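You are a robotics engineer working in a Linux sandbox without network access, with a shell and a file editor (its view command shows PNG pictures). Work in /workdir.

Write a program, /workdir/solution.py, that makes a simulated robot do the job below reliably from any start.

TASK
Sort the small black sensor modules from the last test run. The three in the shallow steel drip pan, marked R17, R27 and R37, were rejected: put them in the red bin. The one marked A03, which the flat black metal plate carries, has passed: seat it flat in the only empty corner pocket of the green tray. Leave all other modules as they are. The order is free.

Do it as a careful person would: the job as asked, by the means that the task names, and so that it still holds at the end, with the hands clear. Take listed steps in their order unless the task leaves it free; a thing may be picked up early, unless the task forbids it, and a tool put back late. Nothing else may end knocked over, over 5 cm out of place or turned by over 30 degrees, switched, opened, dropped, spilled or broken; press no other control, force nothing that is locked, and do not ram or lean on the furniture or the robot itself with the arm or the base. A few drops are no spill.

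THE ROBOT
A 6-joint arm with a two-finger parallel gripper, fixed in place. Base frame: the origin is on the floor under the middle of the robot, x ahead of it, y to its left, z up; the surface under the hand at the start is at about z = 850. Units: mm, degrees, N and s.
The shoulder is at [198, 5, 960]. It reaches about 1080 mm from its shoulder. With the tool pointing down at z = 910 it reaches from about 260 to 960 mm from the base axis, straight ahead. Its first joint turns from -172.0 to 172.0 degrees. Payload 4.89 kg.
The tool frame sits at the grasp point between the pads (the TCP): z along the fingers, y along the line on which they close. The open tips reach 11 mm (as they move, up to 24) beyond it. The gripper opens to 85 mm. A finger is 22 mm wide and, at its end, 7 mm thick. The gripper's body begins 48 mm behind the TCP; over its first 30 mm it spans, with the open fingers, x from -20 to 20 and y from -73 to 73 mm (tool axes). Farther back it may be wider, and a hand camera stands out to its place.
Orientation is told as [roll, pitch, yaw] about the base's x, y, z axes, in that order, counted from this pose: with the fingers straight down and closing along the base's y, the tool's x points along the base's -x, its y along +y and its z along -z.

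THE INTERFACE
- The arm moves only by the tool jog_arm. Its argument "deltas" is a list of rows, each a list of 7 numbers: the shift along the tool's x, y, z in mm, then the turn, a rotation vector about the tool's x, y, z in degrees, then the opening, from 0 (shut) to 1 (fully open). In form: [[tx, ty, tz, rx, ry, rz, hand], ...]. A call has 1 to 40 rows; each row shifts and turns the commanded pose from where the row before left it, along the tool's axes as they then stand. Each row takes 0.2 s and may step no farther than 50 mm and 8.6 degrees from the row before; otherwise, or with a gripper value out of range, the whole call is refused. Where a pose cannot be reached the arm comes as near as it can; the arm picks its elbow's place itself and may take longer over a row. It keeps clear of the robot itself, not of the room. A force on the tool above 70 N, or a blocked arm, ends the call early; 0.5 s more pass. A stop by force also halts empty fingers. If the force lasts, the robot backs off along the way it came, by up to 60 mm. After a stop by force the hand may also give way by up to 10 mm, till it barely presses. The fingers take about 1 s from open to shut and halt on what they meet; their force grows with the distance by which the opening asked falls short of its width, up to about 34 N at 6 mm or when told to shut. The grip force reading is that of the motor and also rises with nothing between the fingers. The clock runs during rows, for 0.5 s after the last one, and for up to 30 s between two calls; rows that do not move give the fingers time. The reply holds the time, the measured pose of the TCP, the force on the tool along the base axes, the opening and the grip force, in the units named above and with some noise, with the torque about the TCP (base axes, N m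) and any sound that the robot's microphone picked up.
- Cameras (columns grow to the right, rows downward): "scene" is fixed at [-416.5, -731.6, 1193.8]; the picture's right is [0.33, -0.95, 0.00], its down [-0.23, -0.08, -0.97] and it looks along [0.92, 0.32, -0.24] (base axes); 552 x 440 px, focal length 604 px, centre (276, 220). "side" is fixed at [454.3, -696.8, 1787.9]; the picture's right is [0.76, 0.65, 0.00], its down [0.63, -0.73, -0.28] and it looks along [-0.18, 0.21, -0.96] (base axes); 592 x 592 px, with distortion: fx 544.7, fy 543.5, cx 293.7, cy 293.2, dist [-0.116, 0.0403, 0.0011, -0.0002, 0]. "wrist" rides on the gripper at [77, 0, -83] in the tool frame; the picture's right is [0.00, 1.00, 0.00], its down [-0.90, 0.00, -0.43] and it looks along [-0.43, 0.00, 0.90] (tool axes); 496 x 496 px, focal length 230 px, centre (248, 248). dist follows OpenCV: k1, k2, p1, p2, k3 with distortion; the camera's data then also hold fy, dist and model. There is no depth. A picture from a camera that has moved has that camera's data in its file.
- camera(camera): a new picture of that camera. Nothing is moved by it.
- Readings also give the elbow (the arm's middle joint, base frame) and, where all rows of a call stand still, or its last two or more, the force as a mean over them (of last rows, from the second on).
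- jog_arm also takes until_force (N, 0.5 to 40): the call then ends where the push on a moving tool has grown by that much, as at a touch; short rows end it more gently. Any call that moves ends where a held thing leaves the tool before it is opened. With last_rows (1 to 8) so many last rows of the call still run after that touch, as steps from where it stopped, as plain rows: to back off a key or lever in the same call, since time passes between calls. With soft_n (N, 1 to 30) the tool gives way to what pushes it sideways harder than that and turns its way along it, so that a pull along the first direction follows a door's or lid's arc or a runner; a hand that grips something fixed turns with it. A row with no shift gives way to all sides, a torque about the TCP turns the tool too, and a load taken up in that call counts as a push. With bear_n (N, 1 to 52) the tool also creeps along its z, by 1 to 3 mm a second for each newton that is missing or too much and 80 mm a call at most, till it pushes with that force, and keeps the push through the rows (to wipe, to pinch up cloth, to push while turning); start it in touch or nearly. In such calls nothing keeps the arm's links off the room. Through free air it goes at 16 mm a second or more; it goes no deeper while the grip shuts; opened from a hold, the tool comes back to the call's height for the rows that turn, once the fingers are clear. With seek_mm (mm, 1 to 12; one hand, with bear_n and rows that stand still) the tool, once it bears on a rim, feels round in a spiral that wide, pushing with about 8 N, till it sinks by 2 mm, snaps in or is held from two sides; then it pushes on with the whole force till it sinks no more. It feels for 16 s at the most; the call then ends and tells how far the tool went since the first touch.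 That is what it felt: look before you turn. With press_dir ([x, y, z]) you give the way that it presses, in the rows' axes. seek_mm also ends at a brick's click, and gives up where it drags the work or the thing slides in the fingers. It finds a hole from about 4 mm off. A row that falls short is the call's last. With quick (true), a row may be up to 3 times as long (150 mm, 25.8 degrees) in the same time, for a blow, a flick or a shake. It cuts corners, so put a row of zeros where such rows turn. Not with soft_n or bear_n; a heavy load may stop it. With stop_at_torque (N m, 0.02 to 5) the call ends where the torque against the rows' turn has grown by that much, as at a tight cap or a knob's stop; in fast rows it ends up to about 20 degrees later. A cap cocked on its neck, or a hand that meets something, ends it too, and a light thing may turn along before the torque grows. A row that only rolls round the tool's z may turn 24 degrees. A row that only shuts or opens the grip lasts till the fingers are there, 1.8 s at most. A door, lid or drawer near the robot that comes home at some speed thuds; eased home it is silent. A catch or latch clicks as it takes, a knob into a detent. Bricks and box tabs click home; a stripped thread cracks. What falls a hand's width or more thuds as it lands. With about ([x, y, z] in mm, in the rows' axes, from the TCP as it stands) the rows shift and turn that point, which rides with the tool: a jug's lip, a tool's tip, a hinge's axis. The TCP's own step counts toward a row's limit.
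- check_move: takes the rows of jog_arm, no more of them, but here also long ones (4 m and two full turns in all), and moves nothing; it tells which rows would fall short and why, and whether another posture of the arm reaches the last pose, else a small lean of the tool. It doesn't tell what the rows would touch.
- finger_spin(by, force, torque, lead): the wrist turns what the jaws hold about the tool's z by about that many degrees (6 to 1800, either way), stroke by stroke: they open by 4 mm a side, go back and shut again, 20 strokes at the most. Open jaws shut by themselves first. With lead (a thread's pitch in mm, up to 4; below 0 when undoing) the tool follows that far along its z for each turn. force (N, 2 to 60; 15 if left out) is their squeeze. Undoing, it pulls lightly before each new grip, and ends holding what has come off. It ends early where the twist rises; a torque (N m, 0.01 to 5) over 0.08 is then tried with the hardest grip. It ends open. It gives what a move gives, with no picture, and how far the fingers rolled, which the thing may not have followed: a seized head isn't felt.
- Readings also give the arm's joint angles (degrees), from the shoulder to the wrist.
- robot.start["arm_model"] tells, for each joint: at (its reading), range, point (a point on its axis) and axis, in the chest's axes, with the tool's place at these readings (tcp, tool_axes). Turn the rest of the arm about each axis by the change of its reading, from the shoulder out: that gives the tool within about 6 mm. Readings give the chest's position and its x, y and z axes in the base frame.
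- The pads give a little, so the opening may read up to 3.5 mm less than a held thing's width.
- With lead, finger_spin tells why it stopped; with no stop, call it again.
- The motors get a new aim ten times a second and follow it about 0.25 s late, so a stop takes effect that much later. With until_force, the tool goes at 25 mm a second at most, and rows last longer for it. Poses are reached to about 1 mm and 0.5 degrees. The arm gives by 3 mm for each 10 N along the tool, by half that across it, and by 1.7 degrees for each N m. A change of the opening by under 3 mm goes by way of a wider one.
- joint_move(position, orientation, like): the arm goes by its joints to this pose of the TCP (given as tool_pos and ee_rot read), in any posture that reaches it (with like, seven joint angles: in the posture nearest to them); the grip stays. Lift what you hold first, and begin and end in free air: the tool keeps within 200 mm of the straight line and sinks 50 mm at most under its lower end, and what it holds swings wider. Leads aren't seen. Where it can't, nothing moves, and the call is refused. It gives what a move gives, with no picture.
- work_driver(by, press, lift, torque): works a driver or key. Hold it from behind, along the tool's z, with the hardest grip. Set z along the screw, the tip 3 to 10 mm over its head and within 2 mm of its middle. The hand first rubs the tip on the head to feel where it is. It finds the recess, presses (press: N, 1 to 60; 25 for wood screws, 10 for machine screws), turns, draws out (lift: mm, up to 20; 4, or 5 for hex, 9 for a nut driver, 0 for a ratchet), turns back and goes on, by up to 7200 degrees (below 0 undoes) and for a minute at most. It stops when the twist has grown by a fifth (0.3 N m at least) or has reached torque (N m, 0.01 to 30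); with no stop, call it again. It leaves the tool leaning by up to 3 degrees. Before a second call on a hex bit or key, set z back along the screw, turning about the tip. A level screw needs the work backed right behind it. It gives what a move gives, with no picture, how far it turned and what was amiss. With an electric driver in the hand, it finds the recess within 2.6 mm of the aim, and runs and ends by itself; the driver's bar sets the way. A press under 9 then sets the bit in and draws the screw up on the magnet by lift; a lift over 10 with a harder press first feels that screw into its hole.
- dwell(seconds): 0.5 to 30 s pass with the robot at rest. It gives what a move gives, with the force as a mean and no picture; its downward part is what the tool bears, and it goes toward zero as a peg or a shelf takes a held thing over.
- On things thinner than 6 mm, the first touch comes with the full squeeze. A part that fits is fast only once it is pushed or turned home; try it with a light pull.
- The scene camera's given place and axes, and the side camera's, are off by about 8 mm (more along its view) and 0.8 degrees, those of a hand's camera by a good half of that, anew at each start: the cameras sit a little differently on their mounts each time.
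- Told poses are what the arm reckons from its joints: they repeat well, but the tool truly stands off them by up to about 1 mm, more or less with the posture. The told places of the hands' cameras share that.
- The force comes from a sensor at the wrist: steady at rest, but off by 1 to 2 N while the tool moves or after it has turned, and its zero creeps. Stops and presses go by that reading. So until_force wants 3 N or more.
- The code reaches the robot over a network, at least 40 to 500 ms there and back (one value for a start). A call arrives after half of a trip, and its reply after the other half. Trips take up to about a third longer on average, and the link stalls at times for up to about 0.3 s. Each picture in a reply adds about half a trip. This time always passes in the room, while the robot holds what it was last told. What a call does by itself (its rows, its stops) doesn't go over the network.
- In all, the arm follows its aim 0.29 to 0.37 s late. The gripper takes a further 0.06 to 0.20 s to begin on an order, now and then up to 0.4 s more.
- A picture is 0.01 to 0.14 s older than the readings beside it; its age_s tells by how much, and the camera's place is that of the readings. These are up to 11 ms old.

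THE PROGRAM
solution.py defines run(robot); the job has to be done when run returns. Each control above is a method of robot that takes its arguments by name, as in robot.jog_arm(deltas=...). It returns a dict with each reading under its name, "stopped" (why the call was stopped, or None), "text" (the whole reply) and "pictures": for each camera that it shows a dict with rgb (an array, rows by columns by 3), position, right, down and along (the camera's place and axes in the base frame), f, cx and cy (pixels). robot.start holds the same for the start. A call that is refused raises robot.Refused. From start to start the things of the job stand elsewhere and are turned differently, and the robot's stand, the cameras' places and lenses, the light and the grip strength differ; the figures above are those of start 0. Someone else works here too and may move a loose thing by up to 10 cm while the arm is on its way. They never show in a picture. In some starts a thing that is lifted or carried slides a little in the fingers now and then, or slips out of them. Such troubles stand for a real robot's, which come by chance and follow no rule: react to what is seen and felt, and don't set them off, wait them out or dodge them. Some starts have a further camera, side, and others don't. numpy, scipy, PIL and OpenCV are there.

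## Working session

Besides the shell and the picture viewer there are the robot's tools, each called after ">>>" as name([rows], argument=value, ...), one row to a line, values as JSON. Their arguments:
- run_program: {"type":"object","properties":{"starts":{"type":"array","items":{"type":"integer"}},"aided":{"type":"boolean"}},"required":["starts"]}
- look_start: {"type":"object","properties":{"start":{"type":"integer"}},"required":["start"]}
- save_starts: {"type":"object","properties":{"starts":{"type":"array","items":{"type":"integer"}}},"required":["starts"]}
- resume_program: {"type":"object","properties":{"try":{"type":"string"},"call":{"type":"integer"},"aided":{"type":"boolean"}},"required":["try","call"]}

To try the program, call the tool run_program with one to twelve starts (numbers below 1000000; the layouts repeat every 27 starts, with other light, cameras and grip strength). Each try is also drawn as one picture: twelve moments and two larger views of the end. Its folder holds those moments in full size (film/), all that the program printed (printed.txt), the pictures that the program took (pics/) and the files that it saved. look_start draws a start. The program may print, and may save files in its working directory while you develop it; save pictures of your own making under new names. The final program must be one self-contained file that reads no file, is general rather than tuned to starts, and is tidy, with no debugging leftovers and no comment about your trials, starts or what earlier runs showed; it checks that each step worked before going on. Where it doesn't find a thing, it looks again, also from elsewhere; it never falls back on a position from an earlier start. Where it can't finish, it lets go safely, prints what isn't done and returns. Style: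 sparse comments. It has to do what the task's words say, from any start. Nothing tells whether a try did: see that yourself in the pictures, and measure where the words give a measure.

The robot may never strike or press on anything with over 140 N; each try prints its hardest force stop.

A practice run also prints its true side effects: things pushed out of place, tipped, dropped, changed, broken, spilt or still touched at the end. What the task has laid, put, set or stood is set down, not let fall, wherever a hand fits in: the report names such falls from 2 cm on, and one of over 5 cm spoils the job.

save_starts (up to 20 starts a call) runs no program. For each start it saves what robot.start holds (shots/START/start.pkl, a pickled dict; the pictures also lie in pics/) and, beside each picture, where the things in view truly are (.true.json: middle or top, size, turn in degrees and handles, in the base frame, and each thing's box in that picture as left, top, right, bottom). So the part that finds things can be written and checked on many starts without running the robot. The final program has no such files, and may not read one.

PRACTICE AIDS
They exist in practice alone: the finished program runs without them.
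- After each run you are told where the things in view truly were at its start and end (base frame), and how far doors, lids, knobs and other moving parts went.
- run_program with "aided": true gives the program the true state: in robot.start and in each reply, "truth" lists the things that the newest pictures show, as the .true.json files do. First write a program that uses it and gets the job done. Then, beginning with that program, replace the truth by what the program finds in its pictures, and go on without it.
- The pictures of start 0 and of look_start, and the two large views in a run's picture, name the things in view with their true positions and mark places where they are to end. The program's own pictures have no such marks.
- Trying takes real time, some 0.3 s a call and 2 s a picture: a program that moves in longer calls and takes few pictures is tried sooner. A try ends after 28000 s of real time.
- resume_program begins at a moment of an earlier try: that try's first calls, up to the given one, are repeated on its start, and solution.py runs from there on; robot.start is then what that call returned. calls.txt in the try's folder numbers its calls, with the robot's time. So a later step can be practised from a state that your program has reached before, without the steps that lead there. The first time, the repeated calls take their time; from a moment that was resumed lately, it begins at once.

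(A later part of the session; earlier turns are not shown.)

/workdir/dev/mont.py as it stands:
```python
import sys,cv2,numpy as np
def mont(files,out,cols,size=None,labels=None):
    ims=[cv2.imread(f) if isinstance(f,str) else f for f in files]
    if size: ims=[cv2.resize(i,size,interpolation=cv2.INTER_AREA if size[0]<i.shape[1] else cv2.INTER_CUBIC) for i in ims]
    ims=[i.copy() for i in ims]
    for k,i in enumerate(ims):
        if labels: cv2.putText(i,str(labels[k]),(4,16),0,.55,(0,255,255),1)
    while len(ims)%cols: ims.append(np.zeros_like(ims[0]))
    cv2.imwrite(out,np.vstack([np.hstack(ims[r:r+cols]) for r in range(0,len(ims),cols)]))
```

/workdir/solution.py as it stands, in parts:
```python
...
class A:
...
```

>>> run_program(starts=[1,2,3,4,5,6,7,8], aided=true)

```text
start 1: the program ran to its end; ended at 138 s after 95 calls; force stops 0; side effects: none; picture: runs/004_start1/film.png
truly, at the start (base frame, mm): rejected sensor module middle [403.0, -375.0, 858.0], turned -135.0 degrees; red reject bin middle [625.0, -642.0, 875.0], turned 81.0 degrees; rejected sensor module middle [382.0, -410.0, 858.0], turned -135.0 degrees; rejected sensor module middle [339.0, -424.0, 858.0], turned -135.0 degrees; sensor module middle [219.0, -530.0, 857.0], turned -135.0 degrees; green tray front left pocket top [306.0, -668.0, 853.0], turned -135.0 degrees; black shim plate middle [219.0, -530.0, 851.0], turned -135.0 degrees; steel drip pan middle [375.0, -403.0, 854.0], turned -135.0 degrees; hex key middle [382.0, -608.0, 852.0], turned -115.0 degrees; sensor module middle [229.0, -744.0, 857.0], turned -135.0 degrees
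truly, at the end (base frame, mm): rejected sensor module middle [629.0, -621.0, 857.0], turned -99.0 degrees; red reject bin middle [625.0, -642.0, 875.0], turned 81.0 degrees; rejected sensor module middle [623.0, -653.0, 857.0], turned -99.0 degrees; rejected sensor module middle [620.0, -680.0, 857.0], turned -99.0 degrees; sensor module middle [306.0, -668.0, 857.0], turned -135.0 degrees; green tray front left pocket top [306.0, -668.0, 853.0], turned -135.0 degrees; foam swab middle [453.0, -627.0, 854.0], turned -120.0 degrees; steel drip pan middle [375.0, -403.0, 854.0], turned -135.0 degrees; hex key middle [382.0, -608.0, 852.0], turned -115.0 degrees; sensor module middle [362.0, -724.0, 857.0], turned -135.0 degrees; left station flow knob middle [877.0, -640.0, 902.0], turned to 0.0 degrees (shut 0.0, open 270.0); sensor module middle [337.0, -749.0, 857.0], turned -135.0 degrees; black shim plate middle [219.0, -530.0, 851.0], turned -135.0 degrees; green module tray middle [296.0, -734.0, 854.0], turned -135.0 degrees; sensor module middle [311.0, -775.0, 857.0], turned -135.0 degrees
truly, parts that move: left station flow knob turns from 0 (shut) to 270 (open) degrees: 0 at the start, 0 to 0 on the way, 0 at the end; left station micrometer knob turns from 0 (shut) to 4320 (open) degrees: 0 at the start, 0 to 0 on the way, 0 at the end; right station flow knob turns from 0 (shut) to 270 (open) degrees: 0 at the start, 0 to 0 on the way, 0 at the end; left station pusher slides from 0 (shut) to 24 (open) mm: 0 at the start, 0 to 0 on the way, 0 at the end

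start 2: the program ran to its end; ended at 166 s after 123 calls; force stops 0; side effects: none; picture: runs/004_start2/film.png
truly, at the start (base frame, mm): rejected sensor module middle [368.0, -410.0, 858.0], turned -135.0 degrees; red reject bin middle [526.0, -600.0, 875.0], turned 128.0 degrees; rejected sensor module middle [347.0, -445.0, 858.0], turned -135.0 degrees; rejected sensor module middle [304.0, -460.0, 858.0], turned -135.0 degrees; sensor module middle [184.0, -566.0, 857.0], turned -135.0 degrees; green tray front left pocket top [270.0, -703.0, 853.0], turned -135.0 degrees; steel drip pan middle [339.0, -438.0, 854.0], turned -135.0 degrees
truly, at the end (base frame, mm): rejected sensor module middle [513.0, -583.0, 857.0], turned -52.0 degrees; red reject bin middle [526.0, -600.0, 875.0], turned 128.0 degrees; rejected sensor module middle [534.0, -609.0, 857.0], turned -52.0 degrees; rejected sensor module middle [550.0, -630.0, 857.0], turned -52.0 degrees; sensor module middle [275.0, -691.0, 862.0], turned -144.0 degrees; green tray front left pocket top [272.0, -701.0, 853.0], turned -135.0 degrees; foam swab middle [417.0, -662.0, 854.0], turned -120.0 degrees; steel drip pan middle [339.0, -438.0, 854.0], turned -135.0 degrees; hex key middle [347.0, -643.0, 852.0], turned -115.0 degrees; sensor module middle [297.0, -729.0, 860.0], turned -135.0 degrees; left station flow knob middle [842.0, -675.0, 902.0], turned to 0.0 degrees (shut 0.0, open 270.0); sensor module middle [305.0, -781.0, 857.0], turned -135.0 degrees; black shim plate middle [184.0, -566.0, 851.0], turned -135.0 degrees; green module tray middle [262.0, -767.0, 854.0], turned -135.0 degrees; sensor module middle [279.0, -806.0, 857.0], turned -135.0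 degrees
truly, parts that move: left station flow knob turns from 0 (shut) to 270 (open) degrees: 0 at the start, 0 to 0 on the way, 0 at the end; right station flow knob turns from 0 (shut) to 270 (open) degrees: 0 at the start, 0 to 0 on the way, 0 at the end
SLIP clock: 37.9
tool_pos: [255.2, -667.7, 905.5]
ee_rot: [0.1, 0.2, -44.8]
force: [0.1, -0.7, -1.3]
torque: [0.09, 0.01, 0.0]
opening: 0.0
grip_force: 29.9
joint angles: [-84.8, 32.7, 0.0, 82.9, 115.4, 90.0, -40.1]
elbow: [88.0, -228.1, 1318.1]
joints allow a turn about the tool's z of: [210.0, -130.0]
chest position: [0.1, -0.7, 960.0]
chest axes: [[1.0, 0.0, -0.0003], [0.0, 1.0, 0.0004], [0.0003, -0.0004, 1.0]]
stopped in row 10: the held thing left the tool; the commanded pose is now the measured one
{'name': 'sensor module', 'centre': [197.0, -593.0, 857.0], 'size': [15.0, 26.0, 9.0], 'yaw': -133.0, 'tilt': 0, 'foot_top_z': [853.0, 862.0]}
SLIP clock: 54.9
tool_pos: [298.5, -730.9, 907.7]
ee_rot: [0.0, 0.1, -44.9]
force: [-0.5, 0.1, 0.0]
torque: [-0.02, -0.08, 0.0]
opening: 0.0
grip_force: 32.2
joint angles: [-81.9, 42.2, 0.0, 66.3, 108.4, 90.1, -37.1]
elbow: [107.1, -281.9, 1275.0]
joints allow a turn about the tool's z of: [210.0, -130.0]
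chest position: [-0.2, -0.2, 960.0]
chest axes: [[1.0, 0.0, 0.0], [0.0, 1.0, 0.0], [0.0, 0.0, 1.0]]
stopped in row 12: the held thing left the tool; the commanded pose is now the measured one
{'name': 'sensor module', 'centre': [327.0, -759.0, 857.0], 'size': [15.0, 26.0, 9.0], 'yaw': -135.0, 'tilt': 0, 'foot_top_z': [853.0, 862.0]}
SLIP clock: 70.8
tool_pos: [299.5, -729.1, 908.3]
ee_rot: [-0.2, -0.1, -45.3]
force: [-0.4, 0.2, 0.2]
torque: [-0.02, -0.03, 0.01]
opening: 0.0
grip_force: 31.2
joint angles: [-81.8, 41.9, 0.0, 66.9, 109.0, 90.1, -36.6]
elbow: [107.0, -280.1, 1275.9]
joints allow a turn about the tool's z of: [210.0, -130.0]
chest position: [-0.4, 0.0, 960.0]
chest axes: [[1.0, 0.0, 0.0002], [0.0, 1.0, -0.0001], [-0.0002, 0.0001, 1.0]]
stopped in row 2: the held thing left the tool; the commanded pose is now the measured one
{'name': 'sensor module', 'centre': [297.0, -729.0, 860.0], 'size': [15.0, 26.0, 9.0], 'yaw': -135.0, 'tilt': 17, 'foot_top_z': [853.0, 866.0]}

start 3: the program ran to its end; ended at 190 s after 95 calls; force stops 0; side effects: none; picture: runs/004_start3/film.png
truly, at the start (base frame, mm): rejected sensor module middle [438.0, -410.0, 858.0], turned -135.0 degrees; red reject bin middle [912.0, -476.0, 875.0], turned 164.0 degrees; rejected sensor module middle [417.0, -445.0, 858.0], turned -135.0 degrees; rejected sensor module middle [375.0, -460.0, 858.0], turned -135.0 degrees; sensor module middle [255.0, -566.0, 857.0], turned -135.0 degrees; green tray front left pocket top [341.0, -703.0, 853.0], turned -135.0 degrees
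truly, at the end (base frame, mm): rejected sensor module middle [882.0, -467.0, 857.0], turned -15.0 degrees; red reject bin middle [904.0, -474.0, 875.0], turned 164.0 degrees; rejected sensor module middle [911.0, -476.0, 857.0], turned -15.0 degrees; rejected sensor module middle [937.0, -483.0, 857.0], turned -16.0 degrees; sensor module middle [340.0, -704.0, 857.0], turned -135.0 degrees; green tray front left pocket top [341.0, -703.0, 853.0], turned -135.0 degrees; foam swab middle [488.0, -662.0, 854.0], turned -120.0 degrees; steel drip pan middle [410.0, -438.0, 854.0], turned -135.0 degrees; hex key middle [417.0, -643.0, 852.0], turned -115.0 degrees; sensor module middle [397.0, -759.0, 857.0], turned -135.0 degrees; left station flow knob middle [913.0, -675.0, 902.0], turned to 0.0 degrees (shut 0.0, open 270.0); sensor module middle [372.0, -785.0, 857.0], turned -135.0 degrees; black shim plate middle [255.0, -566.0, 851.0], turned -135.0 degrees; top drawer middle [559.0, -352.0, 706.0], slid to 0.0 (shut 0.0, open 380.0); green module tray middle [331.0, -769.0, 854.0], turned -135.0 degrees; sensor module middle [346.0, -810.0, 857.0], turned -135.0 degrees
truly, parts that move: top drawer slides from 0 (shut) to 380 (open) mm: 0 at the start, 0 to 0 on the way, 0 at the end; left station flow knob turns from 0 (shut) to 270 (open) degrees: 0 at the start, 0 to 0 on the way, 0 at the end; left station pusher slides from 0 (shut) to 24 (open) mm: 0 at the start, 0 to 0 on the way, 0 at the end; middle drawer slides from 0 (shut) to 380 (open) mm: 0 at the start, 0 to 0 on the way, 0 at the end

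start 4: the program ran to its end; ended at 156 s after 95 calls; force stops 0; side effects: none; picture: runs/004_start4/film.png
truly, at the start (base frame, mm): rejected sensor module middle [297.0, -410.0, 858.0], turned -135.0 degrees; red reject bin middle [525.0, -625.0, 875.0], turned -122.0 degrees; rejected sensor module middle [276.0, -445.0, 858.0], turned -135.0 degrees; rejected sensor module middle [233.0, -460.0, 858.0], turned -135.0 degrees; sensor module middle [113.0, -566.0, 857.0], turned -135.0 degrees; green tray front left pocket top [200.0, -703.0, 853.0], turned -135.0 degrees; black shim plate middle [113.0, -566.0, 851.0], turned -135.0 degrees; sensor module middle [123.0, -779.0, 857.0], turned -135.0 degrees; sensor module middle [76.0, -827.0, 857.0], turned -135.0 degrees; sensor module middle [51.0, -852.0, 857.0], turned -135.0 degrees; green module tray middle [190.0, -769.0, 854.0], turned -135.0 degrees; hex key middle [276.0, -643.0, 852.0], turned -115.0 degrees; sensor module middle [25.0, -878.0, 857.0], turned -135.0 degrees; sensor module middle [104.0, -855.0, 857.0], turned -135.0 degrees
truly, at the end (base frame, mm): rejected sensor module middle [513.0, -643.0, 857.0], turned -122.0 degrees; red reject bin middle [525.0, -625.0, 875.0], turned -122.0 degrees; rejected sensor module middle [530.0, -617.0, 857.0], turned -122.0 degrees; rejected sensor module middle [545.0, -593.0, 857.0], turned -122.0 degrees; sensor module middle [200.0, -703.0, 857.0], turned -135.0 degrees; green tray front left pocket top [200.0, -703.0, 853.0], turned -135.0 degrees; foam swab middle [347.0, -662.0, 854.0], turned -120.0 degrees; steel drip pan middle [269.0, -438.0, 854.0], turned -135.0 degrees; hex key middle [276.0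, -643.0, 852.0], turned -115.0 degrees; sensor module middle [256.0, -759.0, 857.0], turned -135.0 degrees; left station flow knob middle [771.0, -675.0, 902.0], turned to 0.0 degrees (shut 0.0, open 270.0); sensor module middle [231.0, -785.0, 857.0], turned -135.0 degrees; black shim plate middle [113.0, -566.0, 851.0], turned -135.0 degrees; green module tray middle [190.0, -769.0, 854.0], turned -135.0 degrees; top drawer middle [417.0, -352.0, 706.0], slid to 0.0 (shut 0.0, open 380.0); sensor module middle [205.0, -810.0, 857.0], turned -135.0 degrees
truly, parts that move: top drawer slides from 0 (shut) to 380 (open) mm: 0 at the start, 0 to 0 on the way, 0 at the end; left station flow knob turns from 0 (shut) to 270 (open) degrees: 0 at the start, 0 to 0 on the way, 0 at the end; left station pusher slides from 0 (shut) to 24 (open) mm: 0 at the start, 0 to 0 on the way, 0 at the end; left station micrometer knob turns from 0 (shut) to 4320 (open) degrees: 0 at the start, 0 to 0 on the way, 0 at the end; right station flow knob turns from 0 (shut) to 270 (open) degrees: 0 at the start, 0 to 0 on the way, 0 at the end; middle drawer slides from 0 (shut) to 380 (open) mm: 0 at the start, 0 to 0 on the way, 0 at the end

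start 5: the program ran to its end; ended at 156 s after 95 calls; force stops 0; side effects: none; picture: runs/004_start5/film.png
truly, at the start (base frame, mm): rejected sensor module middle [438.0, -410.0, 858.0], turned -135.0 degrees; red reject bin middle [947.0, -443.0, 875.0], turned 118.0 degrees; rejected sensor module middle [417.0, -445.0, 858.0], turned -135.0 degrees; rejected sensor module middle [375.0, -460.0, 858.0], turned -135.0 degrees; sensor module middle [255.0, -566.0, 857.0], turned -135.0 degrees; green tray front left pocket top [341.0, -703.0, 853.0], turned -135.0 degrees; steel drip pan middle [410.0, -438.0, 854.0], turned -135.0 degrees; black shim plate middle [255.0, -566.0, 851.0], turned -135.0 degrees
truly, at the end (base frame, mm): rejected sensor module middle [935.0, -420.0, 857.0], turned -63.0 degrees; red reject bin middle [945.0, -438.0, 875.0], turned 118.0 degrees; rejected sensor module middle [949.0, -447.0, 857.0], turned -64.0 degrees; rejected sensor module middle [961.0, -471.0, 857.0], turned -64.0 degrees; sensor module middle [340.0, -703.0, 857.0], turned -135.0 degrees; green tray front left pocket top [341.0, -703.0, 853.0], turned -135.0 degrees; foam swab middle [488.0, -662.0, 854.0], turned -120.0 degrees; steel drip pan middle [410.0, -438.0, 854.0], turned -135.0 degrees; hex key middle [417.0, -643.0, 852.0], turned -115.0 degrees; sensor module middle [397.0, -759.0, 857.0], turned -135.0 degrees; left station flow knob middle [913.0, -675.0, 902.0], turned to 0.0 degrees (shut 0.0, open 270.0); sensor module middle [372.0, -785.0, 857.0], turned -135.0 degrees; black shim plate middle [255.0, -566.0, 851.0], turned -135.0 degrees; green module tray middle [331.0, -769.0, 854.0], turned -135.0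 degrees; top drawer middle [559.0, -352.0, 706.0], slid to 0.0 (shut 0.0, open 380.0); sensor module middle [347.0, -810.0, 857.0], turned -135.0 degrees
truly, parts that move: top drawer slides from 0 (shut) to 380 (open) mm: 0 at the start, 0 to 0 on the way, 0 at the end; left station flow knob turns from 0 (shut) to 270 (open) degrees: 0 at the start, 0 to 0 on the way, 0 at the end; left station pusher slides from 0 (shut) to 24 (open) mm: 0 at the start, 0 to 0 on the way, 0 at the end; middle drawer slides from 0 (shut) to 380 (open) mm: 0 at the start, 0 to 0 on the way, 0 at the end

start 6: the program ran to its end; ended at 139 s after 95 calls; force stops 0; side effects: none; picture: runs/004_start6/film.png
truly, at the start (base frame, mm): rejected sensor module middle [332.0, -445.0, 858.0], turned -135.0 degrees; red reject bin middle [709.0, -479.0, 875.0], turned 7.0 degrees; rejected sensor module middle [311.0, -481.0, 858.0], turned -135.0 degrees; rejected sensor module middle [269.0, -495.0, 858.0], turned -135.0 degrees; sensor module middle [149.0, -601.0, 857.0], turned -135.0 degrees; green tray front left pocket top [235.0, -738.0, 853.0], turned -135.0 degrees; black shim plate middle [149.0, -601.0, 851.0], turned -135.0 degrees; sensor module middle [159.0, -815.0, 857.0], turned -135.0 degrees; sensor module middle [111.0, -862.0, 857.0], turned -135.0 degrees; sensor module middle [86.0, -888.0, 857.0], turned -135.0 degrees; steel drip pan middle [304.0, -474.0, 854.0], turned -135.0 degrees; hex key middle [311.0, -679.0, 852.0], turned -115.0 degrees; green module tray middle [225.0, -805.0, 854.0], turned -135.0 degrees; sensor module middle [60.0, -913.0, 857.0], turned -135.0 degrees
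truly, at the end (base frame, mm): rejected sensor module middle [732.0, -477.0, 857.0], turned -173.0 degrees; red reject bin middle [709.0, -479.0, 875.0], turned 7.0 degrees; rejected sensor module middle [700.0, -480.0, 857.0], turned -173.0 degrees; rejected sensor module middle [672.0, -482.0, 857.0], turned -173.0 degrees; sensor module middle [235.0, -739.0, 857.0], turned -135.0 degrees; green tray front left pocket top [235.0, -738.0, 853.0], turned -135.0 degrees; foam swab middle [382.0, -697.0, 854.0], turned -120.0 degrees; steel drip pan middle [304.0, -474.0, 854.0], turned -135.0 degrees; hex key middle [311.0, -679.0, 852.0], turned -115.0 degrees; sensor module middle [291.0, -795.0, 857.0], turned -135.0 degrees; left station flow knob middle [807.0, -711.0, 902.0], turned to 0.0 degrees (shut 0.0, open 270.0); sensor module middle [266.0, -820.0, 857.0], turned -135.0 degrees; black shim plate middle [149.0, -601.0, 851.0], turned -135.0 degrees; green module tray middle [225.0, -805.0, 854.0], turned -135.0 degrees; top drawer middle [453.0, -387.0, 706.0], slid to 0.0 (shut 0.0, open 380.0); sensor module middle [240.0, -846.0, 857.0], turned -135.0 degrees
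truly, parts that move: top drawer slides from 0 (shut) to 380 (open) mm: 0 at the start, 0 to 0 on the way, 0 at the end; left station flow knob turns from 0 (shut) to 270 (open) degrees: 0 at the start, 0 to 0 on the way, 0 at the end; left station pusher slides from 0 (shut) to 24 (open) mm: 0 at the start, 0 to 0 on the way, 0 at the end; middle drawer slides from 0 (shut) to 380 (open) mm: 0 at the start, 0 to 0 on the way, 0 at the end

start 7: the program ran to its end; ended at 166 s after 95 calls; force stops 0; side effects: none; picture: runs/004_start7/film.png
truly, at the start (base frame, mm): rejected sensor module middle [368.0, -339.0, 858.0], turned -135.0 degrees; red reject bin middle [856.0, -348.0, 875.0], turned 168.0 degrees; rejected sensor module middle [347.0, -375.0, 858.0], turned -135.0 degrees; rejected sensor module middle [304.0, -389.0, 858.0], turned -135.0 degrees; sensor module middle [184.0, -495.0, 857.0], turned -135.0 degrees; green tray front left pocket top [270.0, -632.0, 853.0], turned -135.0 degrees; steel drip pan middle [339.0, -368.0, 854.0], turned -135.0 degrees; black shim plate middle [184.0, -495.0, 851.0], turned -135.0 degrees; hex key middle [347.0, -573.0, 852.0], turned -115.0 degrees; foam swab middle [417.0, -591.0, 854.0], turned -120.0 degrees; sensor module middle [327.0, -689.0, 857.0], turned -135.0 degrees; top drawer middle [488.0, -281.0, 706.0], slid to 0.0 (shut 0.0, open 380.0)
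truly, at the end (base frame, mm): rejected sensor module middle [835.0, -343.0, 857.0], turned -12.0 degrees; red reject bin middle [856.0, -348.0, 875.0], turned 168.0 degrees; rejected sensor module middle [866.0, -351.0, 857.0], turned -12.0 degrees; rejected sensor module middle [894.0, -356.0, 857.0], turned -12.0 degrees; sensor module middle [270.0, -633.0, 857.0], turned -135.0 degrees; green tray front left pocket top [270.0, -632.0, 853.0], turned -135.0 degrees; foam swab middle [417.0, -591.0, 854.0], turned -120.0 degrees; steel drip pan middle [339.0, -368.0, 854.0], turned -135.0 degrees; hex key middle [347.0, -573.0, 852.0], turned -115.0 degrees; sensor module middle [327.0, -688.0, 857.0], turned -135.0 degrees; left station flow knob middle [842.0, -605.0, 902.0], turned to 0.0 degrees (shut 0.0, open 270.0); sensor module middle [301.0, -714.0, 857.0], turned -135.0 degrees; black shim plate middle [184.0, -495.0, 851.0], turned -135.0 degrees; green module tray middle [260.0, -698.0, 854.0], turned -135.0 degrees; top drawer middle [488.0, -281.0, 706.0], slid to 0.0 (shut 0.0, open 380.0); sensor module middle [276.0, -739.0, 857.0], turned -135.0 degrees
truly, parts that move: top drawer slides from 0 (shut) to 380 (open) mm: 0 at the start, 0 to 0 on the way, 0 at the end; left station flow knob turns from 0 (shut) to 270 (open) degrees: 0 at the start, 0 to 0 on the way, 0 at the end; left station pusher slides from 0 (shut) to 24 (open) mm: 0 at the start, 0 to 0 on the way, 0 at the end; middle drawer slides from 0 (shut) to 380 (open) mm: 0 at the start, 0 to 0 on the way, 0 at the end

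start 8: the program ran to its end; ended at 179 s after 95 calls; force stops 0; side effects: none; picture: runs/004_start8/film.png
truly, at the start (base frame, mm): rejected sensor module middle [368.0, -481.0, 858.0], turned -135.0 degrees; red reject bin middle [718.0, -551.0, 875.0], turned -99.0 degrees; rejected sensor module middle [347.0, -516.0, 858.0], turned -135.0 degrees; rejected sensor module middle [304.0, -530.0, 858.0], turned -135.0 degrees; sensor module middle [184.0, -636.0, 857.0], turned -135.0 degrees; green tray front left pocket top [270.0, -774.0, 853.0], turned -135.0 degrees; steel drip pan middle [340.0, -509.0, 854.0], turned -135.0 degrees; top drawer middle [488.0, -422.0, 706.0], slid to 0.0 (shut 0.0, open 380.0)
truly, at the end (base frame, mm): rejected sensor module middle [714.0, -573.0, 857.0], turned -99.0 degrees; red reject bin middle [718.0, -551.0, 875.0], turned -99.0 degrees; rejected sensor module middle [721.0, -541.0, 857.0], turned -99.0 degrees; rejected sensor module middle [725.0, -511.0, 857.0], turned -99.0 degrees; sensor module middle [271.0, -774.0, 857.0], turned -135.0 degrees; green tray front left pocket top [270.0, -774.0, 853.0], turned -135.0 degrees; foam swab middle [417.0, -733.0, 854.0], turned -120.0 degrees; steel drip pan middle [340.0, -509.0, 854.0], turned -135.0 degrees; hex key middle [347.0, -714.0, 852.0], turned -115.0 degrees; sensor module middle [327.0, -830.0, 857.0], turned -135.0 degrees; left station flow knob middle [842.0, -746.0, 902.0], turned to 0.0 degrees (shut 0.0, open 270.0); sensor module middle [301.0, -855.0, 857.0], turned -135.0 degrees; black shim plate middle [184.0, -636.0, 851.0], turned -135.0 degrees; green module tray middle [260.0, -840.0, 854.0], turned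 -135.0 degrees; top drawer middle [488.0, -422.0, 706.0], slid to 0.0 (shut 0.0, open 380.0); sensor module middle [276.0, -881.0, 857.0], turned -135.0 degrees
truly, parts that move: top drawer slides from 0 (shut) to 380 (open) mm: 0 at the start, 0 to 0 on the way, 0 at the end; left station flow knob turns from 0 (shut) to 270 (open) degrees: 0 at the start, 0 to 0 on the way, 0 at the end; left station pusher slides from 0 (shut) to 24 (open) mm: 0 at the start, 0 to 0 on the way, 0 at the end; middle drawer slides from 0 (shut) to 380 (open) mm: 0 at the start, 0 to 0 on the way, 0 at the end; left station micrometer knob turns from 0 (shut) to 4320 (open) degrees: 0 at the start, 0 to 0 on the way, 0 at the end
```

```bash
cd /workdir; grep -v '^  ' runs/004_start2/moves.txt | sed -n 9,16p; grep -m1 dict_items runs/004_start5/moves.txt; grep -A8 -B2 -m1 dict_items runs/004_start3/moves.txt | grep -v dict_items | cut -c1-260; head -12 runs/004_start3/calls.txt | cut -c1-150; cd dev; python -c "
from mont import *
import pickle
ims=[];lab=[]
for s,idx in [(1,[0,1,2,3]),(5,[4,18,19,20]),(2,[7,8,9,11])]:
    L=pickle.load(open(f'../runs/004_start{s}/log.pkl','rb'))
    for i in idx: ims.append(L[i][1]['pictures']['wrist']['rgb'][...,::-1]); lab.append(f'{s} {i} {L[i][0]}')
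mont(ims,'/tmp/a.png',4,(420,420),lab)
"
```

```text
go [ 183.7 -565.6  902.6] [183.7, -565.6, 902.6] [0.0, 0.1, -44.8] [0.5, -1.4, -0.4] 28.5 0.1 None 29.9 None
go [ 184.  -566.   879.3] [184.3, -566.5, 878.9] [0.0, 0.1, -44.8] [0.1, 0.5, -0.2] 28.5 0.2 None 31.9 None
go [ 184.3 -566.5  878.9] [184.3, -566.5, 878.9] [0.0, 0.1, -44.8] [-0.1, 0.3, -0.1] 15.3 40.0 None 33.4 None
go [ 184.3 -566.5  903.9] [184.2, -566.2, 904.4] [0.0, 0.1, -45.3] [0.1, -0.1, -0.7] 15.3 39.7 None 35.3 None
go [ 298.3 -731.3  908. ] [255.2, -667.7, 905.5] [0.1, 0.2, -44.8] [0.1, -0.7, -1.3] 0.0 29.9 stopped in row 10: the held thing left the tool; the commanded pose is now the measured one 37.9 None
go [ 255.2 -667.7  965.5] [254.5, -666.9, 967.3] [-0.2, -0.1, -44.8] [0.2, 0.2, -0.2] 84.9 0.1 None 39.7 None
go [ 197.  -593.   967.3] [196.6, -592.9, 966.9] [0.4, 0.2, -42.9] [-0.2, -0.8, -0.4] 50.7 0.0 None 41.6 None
go [ 229.9 -623.7  902. ] [230.3, -623.9, 902.4] [-0.1, 0.0, -43.3] [-0.6, 0.0, 0.0] 50.7 0.2 None 43.3 None
dict_items([('stopped', None), ('text', 'would fall short: row 2 (row 2: joint 3 at its end (1 is at the shoulder); short by 601.0 mm and 0.0 degrees; no clear posture reaches the last pose from here)'), ('would fall short', 'row 2 (row 2: joint 3 at its end (1 is at the shoulder); short by 601.0 mm and 0.0 degrees; no clear posture reaches the last pose from here)'), ('truth', [{'name': 'rejected sensor module', 'centre': [438.0, -410.0, 858.0], 'size': [15.0, 26.0, 9.0], 'yaw': -135.0, 'tilt': 0, 'foot_top_z': [854.0, 863.0]}, {'name': 'red reject bin', 'centre': [947.0, -443.0, 875.0], 'siz dict_items([('stopped', None), ('text', 'every row is in reach'), ('every row is in reach', ''), ('truth', [{'name': 'rejected sensor module', 'centre': [438.0, -410.0, 858.0], 'size':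 [15.0, 26.0, 9.0], 'yaw': -135.0, 'tilt': 0, 'foot_top_z': [854.0, 863.0]}, {'name': 'red reject bin', 'centre': [947.0, -443.0, 875.0], 'size': [185.0, 84.0, 50.0], 'yaw': 118.0, 'tilt': 0, 'foot_top_z': [850.0, 90
go [ 933.9 -479.4  962.6] [933.4, -481.6, 963.5] [-30.4, 6.2, 72.2] [-2.3, 2.1, -0.4] 14.8 40.2 None 89.1 None
     [('rej', [438.0, -410.0, 858.0], -135.0, 0), ('red', [912.0, -476.0, 875.0], 164.0, 0), ('rej', [417.0, -445.0, 858.0], -135.0, 0), ('rej', [943.0, -487.0, 945.0], -14.0, 31)]
go [ 933.9 -479.4  868.6] [933.8, -479.6, 881.0] [-30.1, 6.5, 72.3] [1.3, -0.1, 2.5] 14.8 39.7 stopped in row 17: the force on the tool changed by as much as was asked; the commanded pose now lies on the row's line, as far along as the tool got 95.7 None
     [('rej', [438.0, -410.0, 858.0], -135.0, 0), ('red', [912.0, -476.0, 875.0], 164.0, 0), ('rej', [417.0, -445.0, 858.0], -135.0, 0), ('rej', [943.0, -485.0, 863.0], -14.0, 31)]
go [ 933.6 -479.3  882. ] [933.6, -479.3, 882.0] [-30.1, 6.5, 72.2] [0.4, 0.4, 2.9] 23.7 0.1 None 97.7 None
     [('rej', [438.0, -410.0, 858.0], -135.0, 0), ('red', [910.0, -476.0, 875.0], 164.0, 0), ('rej', [417.0, -445.0, 858.0], -135.0, 0), ('rej', [944.0, -485.0, 857.0], -16.0, 0)]
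go [ 933.6 -479.3  972. ] [933.4, -479.1, 970.3] [-30.2, 6.5, 72.2] [0.3, 0.5, -0.1] 23.7 0.0 None 99.8 None
     [('rej', [438.0, -410.0, 858.0], -135.0, 0), ('red', [910.0, -476.0, 875.0], 164.0, 0), ('rej', [417.0, -445.0, 858.0], -135.0, 0), ('rej', [944.0, -485.0, 857.0], -16.0, 0)]
go [ 933.4 -479.1  970.2] [933.4, -479.1, 970.2] [-30.2, 6.5, 72.2] [0.1, 0.1, -0.1] 50.8 0.0 None 101.4 None
     [('rej', [438.0, -410.0, 858.0], -135.0, 0), ('red', [910.0, -476.0, 875.0], 164.0, 0), ('rej', [417.0, -445.0, 858.0], -135.0, 0), ('rej', [944.0, -485.0, 857.0], -16.0, 0)]
1 5.9 s jog_arm
2 6.3 s camera
3 11.2 s jog_arm
4 11.6 s camera
5 16.5 s jog_arm
6 16.9 s camera
7 21.7 s jog_arm
8 22.1 s camera
9 27.6 s jog_arm
10 28.0 s camera
11 31.7 s jog_arm
12 33.5 s jog_arm
```

View /tmp/a.png

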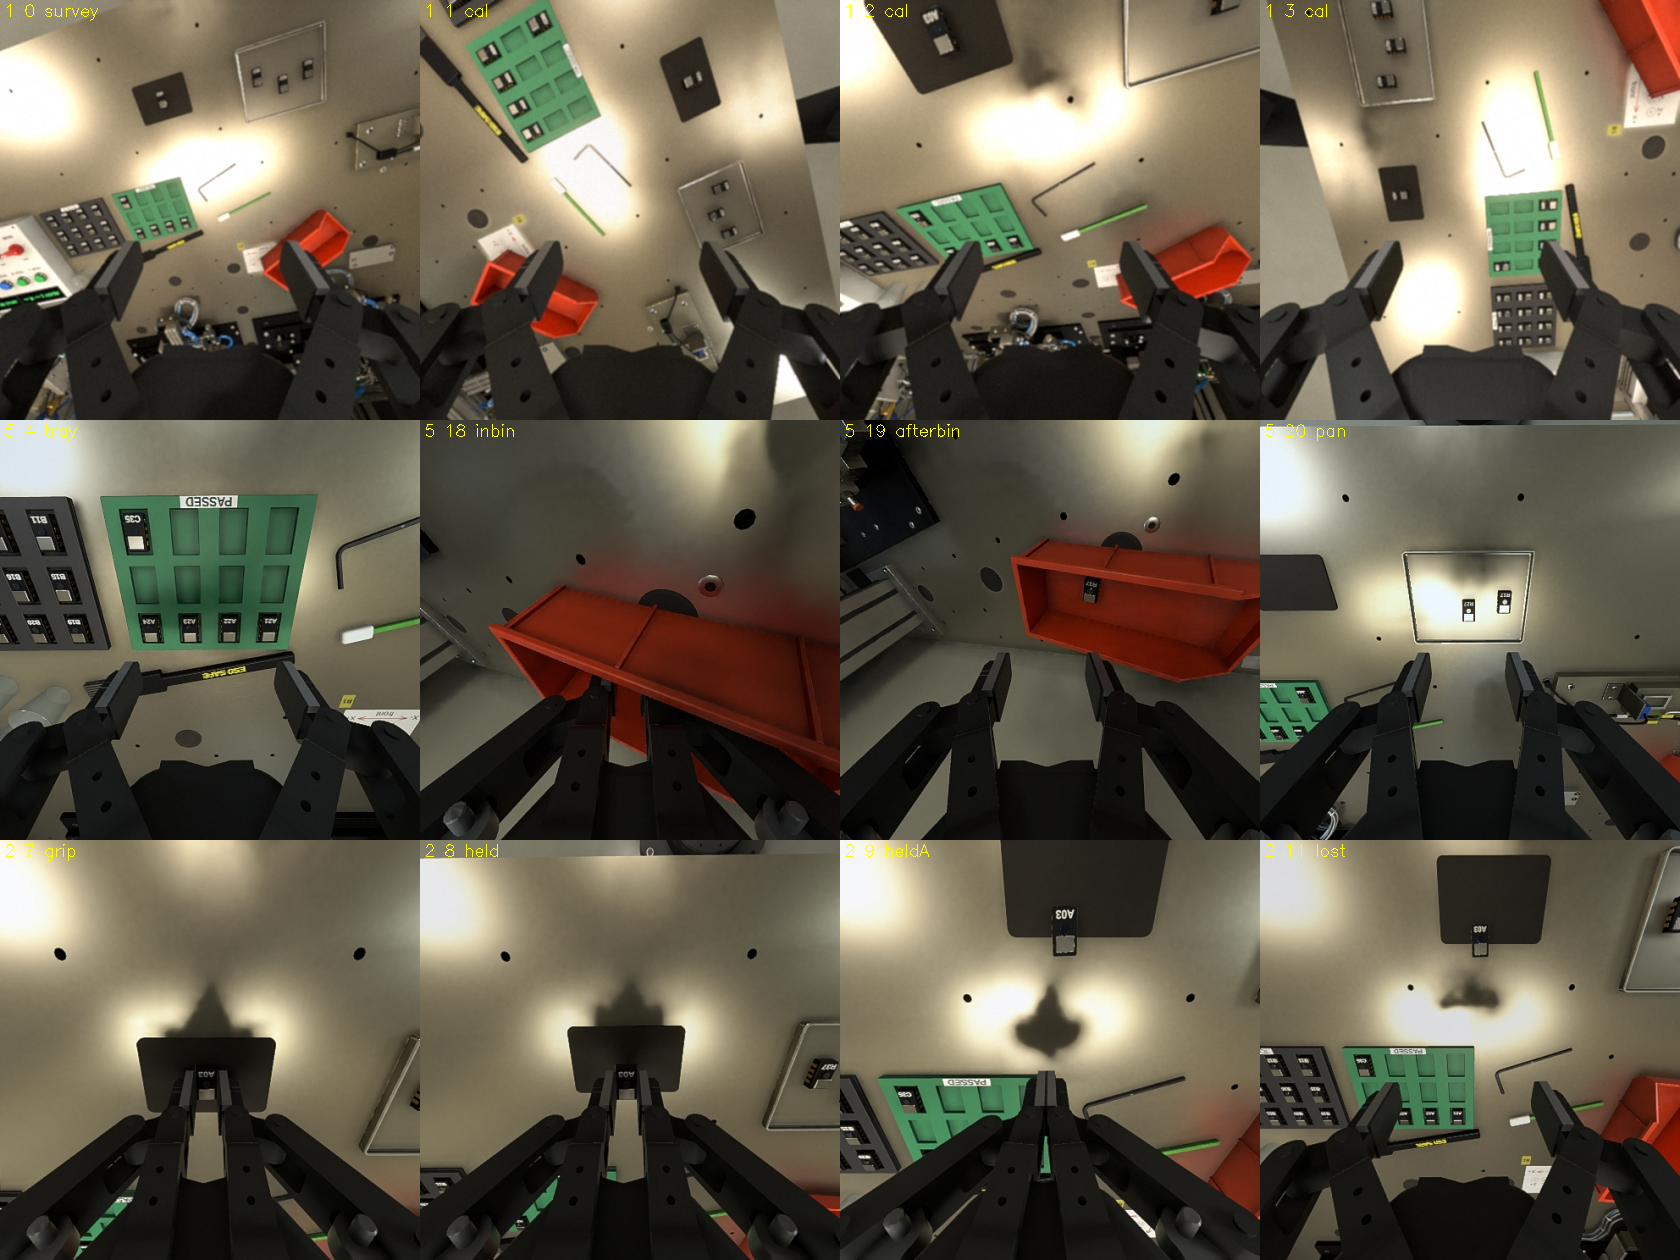

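```bash
cd /workdir/dev; cp ../solution.py aided1.py; cat > cal.py <<'E'
import numpy as np, cv2, pickle, glob, time
from scipy.spatial.transform import Rotation as Rot
from scipy.optimize import least_squares
from scipy.cluster.hierarchy import fclusterdata
def spots(rgb):
    g=cv2.GaussianBlur(rgb.astype(np.float32).mean(2),(0,0),.6)
    bg=cv2.medianBlur(g.astype(np.uint8),21).astype(np.float32)+.5
    q=g/bg
    n,lab,st,cen=cv2.connectedComponentsWithStats(((q<.78)&(bg>40)).astype(np.uint8))
    out=[]
    for i in range(1,n):
        x,y,w,h,a=st[i]
        if a<2 or max(w,h)>16 or a<.5*w*h or max(w,h)>2*min(w,h)+1: continue
        r=max(w,h)/2+2; k=int(r+4); cx,cy=np.round(cen[i]).astype(int)
        if min(cx,cy)<k or max(cx,cy)>=g.shape[0]-k: continue
        yy,xx=np.mgrid[cy-k:cy+k+1,cx-k:cx+k+1]; d=np.hypot(xx-cen[i][0],yy-cen[i][1]); p=g[yy,xx]
        ring=(d>r)&(d<r+3); A=np.stack([np.ones_like(d),xx-cx,yy-cy],-1)
        b=A@np.linalg.lstsq(A[ring],p[ring],rcond=None)[0]
        dark=1-p/np.maximum(b,1)
        if dark[ring].std()>.05: continue
        wt=np.clip(dark-.2*dark.max(),0,None)*(d<=r)
        out.append([(wt*xx).sum()/wt.sum(),(wt*yy).sum()/wt.sum()])
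    return np.array(out).reshape(-1,2)
def obs(pics):
    C=[];R=[];D=[];V=[]
    for k,p in enumerate(pics):
        for u,v in p['spots']:
            C.append(p['position']);R.append(np.stack([p['right'],p['down'],p['along']],1));D.append([(u-p['cx']+.5)/p['f'],(v-p['cy']+.5)/p['f'],1]);V.append(k)
    return map(np.array,(C,R,D,V))
def land(x,C,R,D):
    D=D*[1+x[7],1+x[7],1]
    c=C+R@x[:3]; d=np.einsum('nij,nj->ni',R,Rot.from_rotvec(x[3:6],degrees=True).apply(D))
    t=(850+x[6]-c[:,2])/d[:,2]
    return (c+t[:,None]*d)[:,:2],t*np.linalg.norm(d,axis=1)/-d[:,2]/230
def calib(pics,sz=2,sf=1e-5):
    C,R,D,V=obs(pics); x=np.zeros(8)
    p,s=land(x,C,R,D); ok=(s>0)&(s<3.2); C,R,D,V,s=C[ok],R[ok],D[ok],V[ok],s[ok]
    for rad in (25,12,5,2.5):
        p,_=land(x,C,R,D); dist=np.linalg.norm(p[:,None]-p,axis=2); same=V[:,None]==V
        lone=((dist<1.5*rad)&same).sum(1)==1
        m=(dist<rad)&~same&lone&lone[:,None]
        i,j=np.nonzero(np.triu(m)); w=1/(np.hypot(np.hypot(s[i],s[j])*.15,.15)); cnt=np.sqrt(2/(m.sum(1)[i]+1))
        def f(x):
            p,_=land(x,C,R,D); e=(p[i]-p[j]); 
            e=e/np.sqrt(1+(e**2).sum(1,keepdims=True)/(rad/3)**2)
            return np.r_[(e*(w*cnt)[:,None]).ravel(),x/[5,5,6,.5,.5,.5,sz,sf]]
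        r=least_squares(f,x); x=r.x
    p,_=land(x,C,R,D)
    return x,len(i),np.median(np.linalg.norm(p[i]-p[j],axis=1)),np.sqrt(np.diag(np.linalg.inv(r.jac.T@r.jac))),p[m.sum(1)>0]
if __name__=='__main__':
    np.set_printoptions(precision=2,suppress=True,linewidth=200)
    U=np.array([[1,1],[1,-1]])/2**.5
    for s in range(1,9):
        L=pickle.load(open(f'../runs/004_start{s}/log.pkl','rb'))
        pics=[l[1]['pictures']['wrist'] for l in L]
        P=np.array([t['top'] for t in L[0][1]['truth'] if 'pocket' in t['name']][0])[:2]
        for p in pics: p['spots']=spots(p['rgb'])
        print(s,[len(p['spots']) for p in pics[:7]],U@P)
        for sub,kw in ((pics[:5],{}),(pics,{}),(pics,dict(sf=.02))):
            x,n,e,sd,pts=calib(sub,**kw); b=pts@U.T; h=b[np.linalg.norm(b-U@P-[130,-92],axis=1)<15].mean(0)
            print('   ',x[:7],'%.4f'%x[7],n,round(e,2),sd[:7],h%50)
E
python cal.py
```

```text
1 [16, 19, 7, 17, 5, 2, 2] [-255.97  688.72]
    [-1.01  2.53 -2.64 -0.2  -0.05 -0.09  0.26] -0.0000 45 0.2 [0.2  0.35 0.56 0.04 0.04 0.1  0.35] [15.48 49.27]
    [-1.05  1.94 -2.24 -0.26 -0.07  0.01  0.17] -0.0000 665 0.25 [0.09 0.14 0.25 0.01 0.01 0.01 0.27] [15.55 49.39]
    [-1.05  1.94 -2.29 -0.26 -0.07  0.01  0.15] -0.0003 665 0.25 [0.09 0.14 0.26 0.01 0.01 0.01 0.27] [15.55 49.39]
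2 [28, 16, 11, 19, 3, 3, 2] [-306.18  688.01]
    [ 2.64  1.38 -7.08  0.22 -0.08  0.44  0.17] -0.0000 38 0.31 [0.21 0.36 0.57 0.04 0.04 0.11 0.39] [14.93 49.97]
    [ 2.58  2.1  -8.06  0.28 -0.02  0.25  0.49] 0.0000 1158 0.3 [0.09 0.13 0.24 0.01 0.01 0.01 0.27] [14.92 49.75]
    [ 2.58  2.1  -8.03  0.28 -0.02  0.25  0.49] 0.0002 1158 0.3 [0.09 0.13 0.26 0.01 0.01 0.01 0.27] [14.92 49.75]
3 [34, 20, 15, 17, 6, 3, 4] [-255.97  738.22]
    [ 2.33 -4.12 -4.22 -0.23  0.24  0.5  -0.35] -0.0000 51 0.26 [0.19 0.33 0.5  0.04 0.04 0.09 0.37] [14.92 49.7 ]
    [ 2.22 -3.85 -4.48 -0.2   0.29  0.42 -0.46] -0.0000 586 0.26 [0.1  0.12 0.19 0.01 0.01 0.01 0.21] [14.81 49.66]
    [ 2.22 -3.84 -4.49 -0.2   0.29  0.42 -0.46] -0.0000 586 0.26 [0.1  0.13 0.22 0.01 0.01 0.01 0.21] [14.81 49.66]
4 [27, 19, 10, 17, 4, 2, 2] [-355.67  638.52]
    [-1.43 -0.38 -3.87  0.59  0.19  0.27  0.16] -0.0000 38 0.19 [0.2  0.33 0.6  0.03 0.04 0.12 0.37] [14.81 49.42]
    [-1.08 -1.1  -3.1   0.51  0.14  0.28 -0.14] -0.0000 615 0.26 [0.09 0.14 0.26 0.01 0.01 0.01 0.28] [14.88 49.49]
    [-1.08 -1.1  -3.11  0.51  0.14  0.28 -0.14] -0.0001 615 0.26 [0.1  0.14 0.28 0.01 0.01 0.01 0.28] [14.88 49.49]
5 [29, 19, 15, 16, 3, 3, 2] [-255.97  738.22]
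    [ 1.3   0.89 -5.77 -0.31 -0.02  0.35 -0.53] -0.0000 51 0.32 [0.21 0.37 0.65 0.04 0.05 0.11 0.35] [16.56 48.16]
    [ 1.3   0.61 -5.61 -0.36  0.03  0.17 -0.32] -0.0000 550 0.38 [0.12 0.15 0.23 0.02 0.02 0.01 0.26] [16.38 48.05]
    [ 1.32  0.64 -5.9  -0.35  0.03  0.17 -0.33] -0.0015 550 0.37 [0.12 0.15 0.26 0.02 0.02 0.01 0.26] [16.37 48.06]
6 [31, 14, 15, 22, 2, 3, 2] [-355.67  688.01]
    [ 1.37  3.07 -5.98 -0.38  0.45  0.1  -0.72] -0.0000 51 0.25 [0.19 0.31 0.6  0.03 0.04 0.11 0.33] [14.53  0.24]
    [ 1.17  3.6  -6.39 -0.32  0.52 -0.01 -0.1 ] 0.0000 604 0.29 [0.1  0.14 0.24 0.01 0.01 0.01 0.26] [14.5   0.16]
    [ 1.2   3.59 -6.26 -0.32  0.51 -0.01 -0.06] 0.0008 604 0.29 [0.1  0.14 0.25 0.01 0.01 0.01 0.26] [14.52  0.14]
7 [22, 21, 6, 22, 5, 2, 2] [-255.97  637.81]
    [-6.99  4.5   0.77  0.6   0.11  0.08 -0.07] -0.0000 45 0.26 [0.2  0.36 0.56 0.04 0.04 0.11 0.38] [15.57 48.75]
    [-6.77  3.52  1.58  0.48  0.05  0.14 -0.65] -0.0000 453 0.27 [0.11 0.15 0.23 0.02 0.02 0.01 0.25] [15.61 48.9 ]
    [-6.78  3.56  1.38  0.49  0.06  0.14 -0.65] -0.0011 453 0.27 [0.11 0.15 0.25 0.02 0.02 0.01 0.25] [15.61 48.92]
8 [28, 20, 13, 21, 4, 3, 2] [-356.38  738.22]
    [ 0.46  0.52 -4.31 -0.34  0.    0.05 -0.17] -0.0000 50 0.25 [0.19 0.34 0.59 0.04 0.04 0.1  0.35] [15.75 49.58]
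    [ 0.58  1.12 -4.96 -0.28  0.02 -0.06  0.19] -0.0000 537 0.3 [0.1  0.14 0.24 0.01 0.01 0.01 0.26] [15.71 49.43]
    [ 0.58  1.12 -4.96 -0.28  0.02 -0.06  0.19] -0.0000 537 0.3 [0.1  0.14 0.26 0.01 0.01 0.01 0.26] [15.71 49.43]
```

```bash
cd /workdir/dev; cat > geo.py <<'E'
from cal import *
from mont import *
def load(s):
    L=pickle.load(open(f'../runs/004_start{s}/log.pkl','rb'))
    pics=[l[1]['pictures']['wrist'] for l in L]
    for p in pics: p['spots']=spots(p['rgb'])
    x=calib(pics)[0]
    for p,l in zip(pics,L):
        R=np.stack([p['right'],p['down'],p['along']],1); p['C']=p['position']+R@x[:3]-[0,0,x[6]]; p['R']=R@Rot.from_rotvec(x[3:6],degrees=True).as_matrix(); p['tag']=l[0]; p['truth']=l[1]['truth']; p['read']=l[2]
    return pics
def proj(p,X):
    q=(X-p['C'])@p['R']; return q[...,:2]/q[...,2:]*p['f']+247.5
def ortho(p,c,yaw,hw,hh,res,z):
    a=np.radians(yaw); ex=np.array([np.cos(a),np.sin(a),0]); ey=np.array([np.sin(a),-np.cos(a),0])
    yy,xx=np.mgrid[-hh:hh:res,-hw:hw:res]
    uv=proj(p,np.array([c[0],c[1],z])+xx[...,None]*ex+yy[...,None]*ey).astype(np.float32)
    return cv2.remap(p['rgb'],uv,None,cv2.INTER_CUBIC)
if __name__=='__main__':
    D={s:load(s) for s in range(1,9)}; pickle.dump(D,open('/tmp/D.pkl','wb'))
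E
python geo.py; cat > g2.py <<'E'
from geo import *
D=pickle.load(open('/tmp/D.pkl','rb'))
acc={}
for s in (5,3,4,6,2):
    k=0
    for p in D[s]:
        if p['tag']=='modA':
            tp=np.array(p['read']['tool_pos'])-np.array([32,-32,0])
            t=min([t for t in p['truth'] if 'sensor' in t['name']],key=lambda t:np.linalg.norm(t['centre']-tp))
            if s==2 and k>0: continue
            acc.setdefault(k,[]).append(ortho(p,t['centre'],-135,12,18,.0625,t['foot_top_z'][0]+7.5).astype(np.float32)); k+=1
ims=[]
for k,v in acc.items():
    ref=v[0]; out=[ref]
    for im in v[1:]:
        r=cv2.matchTemplate(im.mean(2),ref.mean(2)[330:490,80:-80],cv2.TM_CCOEFF_NORMED); _,_,_,(x,y)=cv2.minMaxLoc(r)
        out.append(np.roll(im,(330-y,80-x),(0,1)))
    im=(255*(np.clip(np.mean(out,0),0,255)/255)**.6).astype(np.uint8)[...,::-1].copy()
    im[::32,::4]=(0,0,255); im[::4,::32]=(0,0,255)
    ims.append(im)
mont(ims,'/tmp/a.png',4)
p=D[5][4]; t=[t for t in p['truth'] if t['name']=='green module tray'][0]
im=ortho(p,t['centre'],-135,96,72,.25,857)[...,::-1].copy(); im[8::40,::4]=(0,0,255); im[::4,24::40]=(0,0,255)
p=D[4][-1]; t=[t for t in p['truth'] if 'bin' in t['name']][0]
im2=ortho(p,t['centre'],t['yaw'],96*1.25,72*1.25,.25*1.25,900)[...,::-1].copy(); im2[::32,::4]=(255,255,0); im2[::4,::32]=(255,255,0)
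cv2.imwrite('/tmp/a.png',np.vstack([cv2.imread('/tmp/a.png'),np.hstack([im,im2])]))
E
python g2.py
```

```text
(no output)
```

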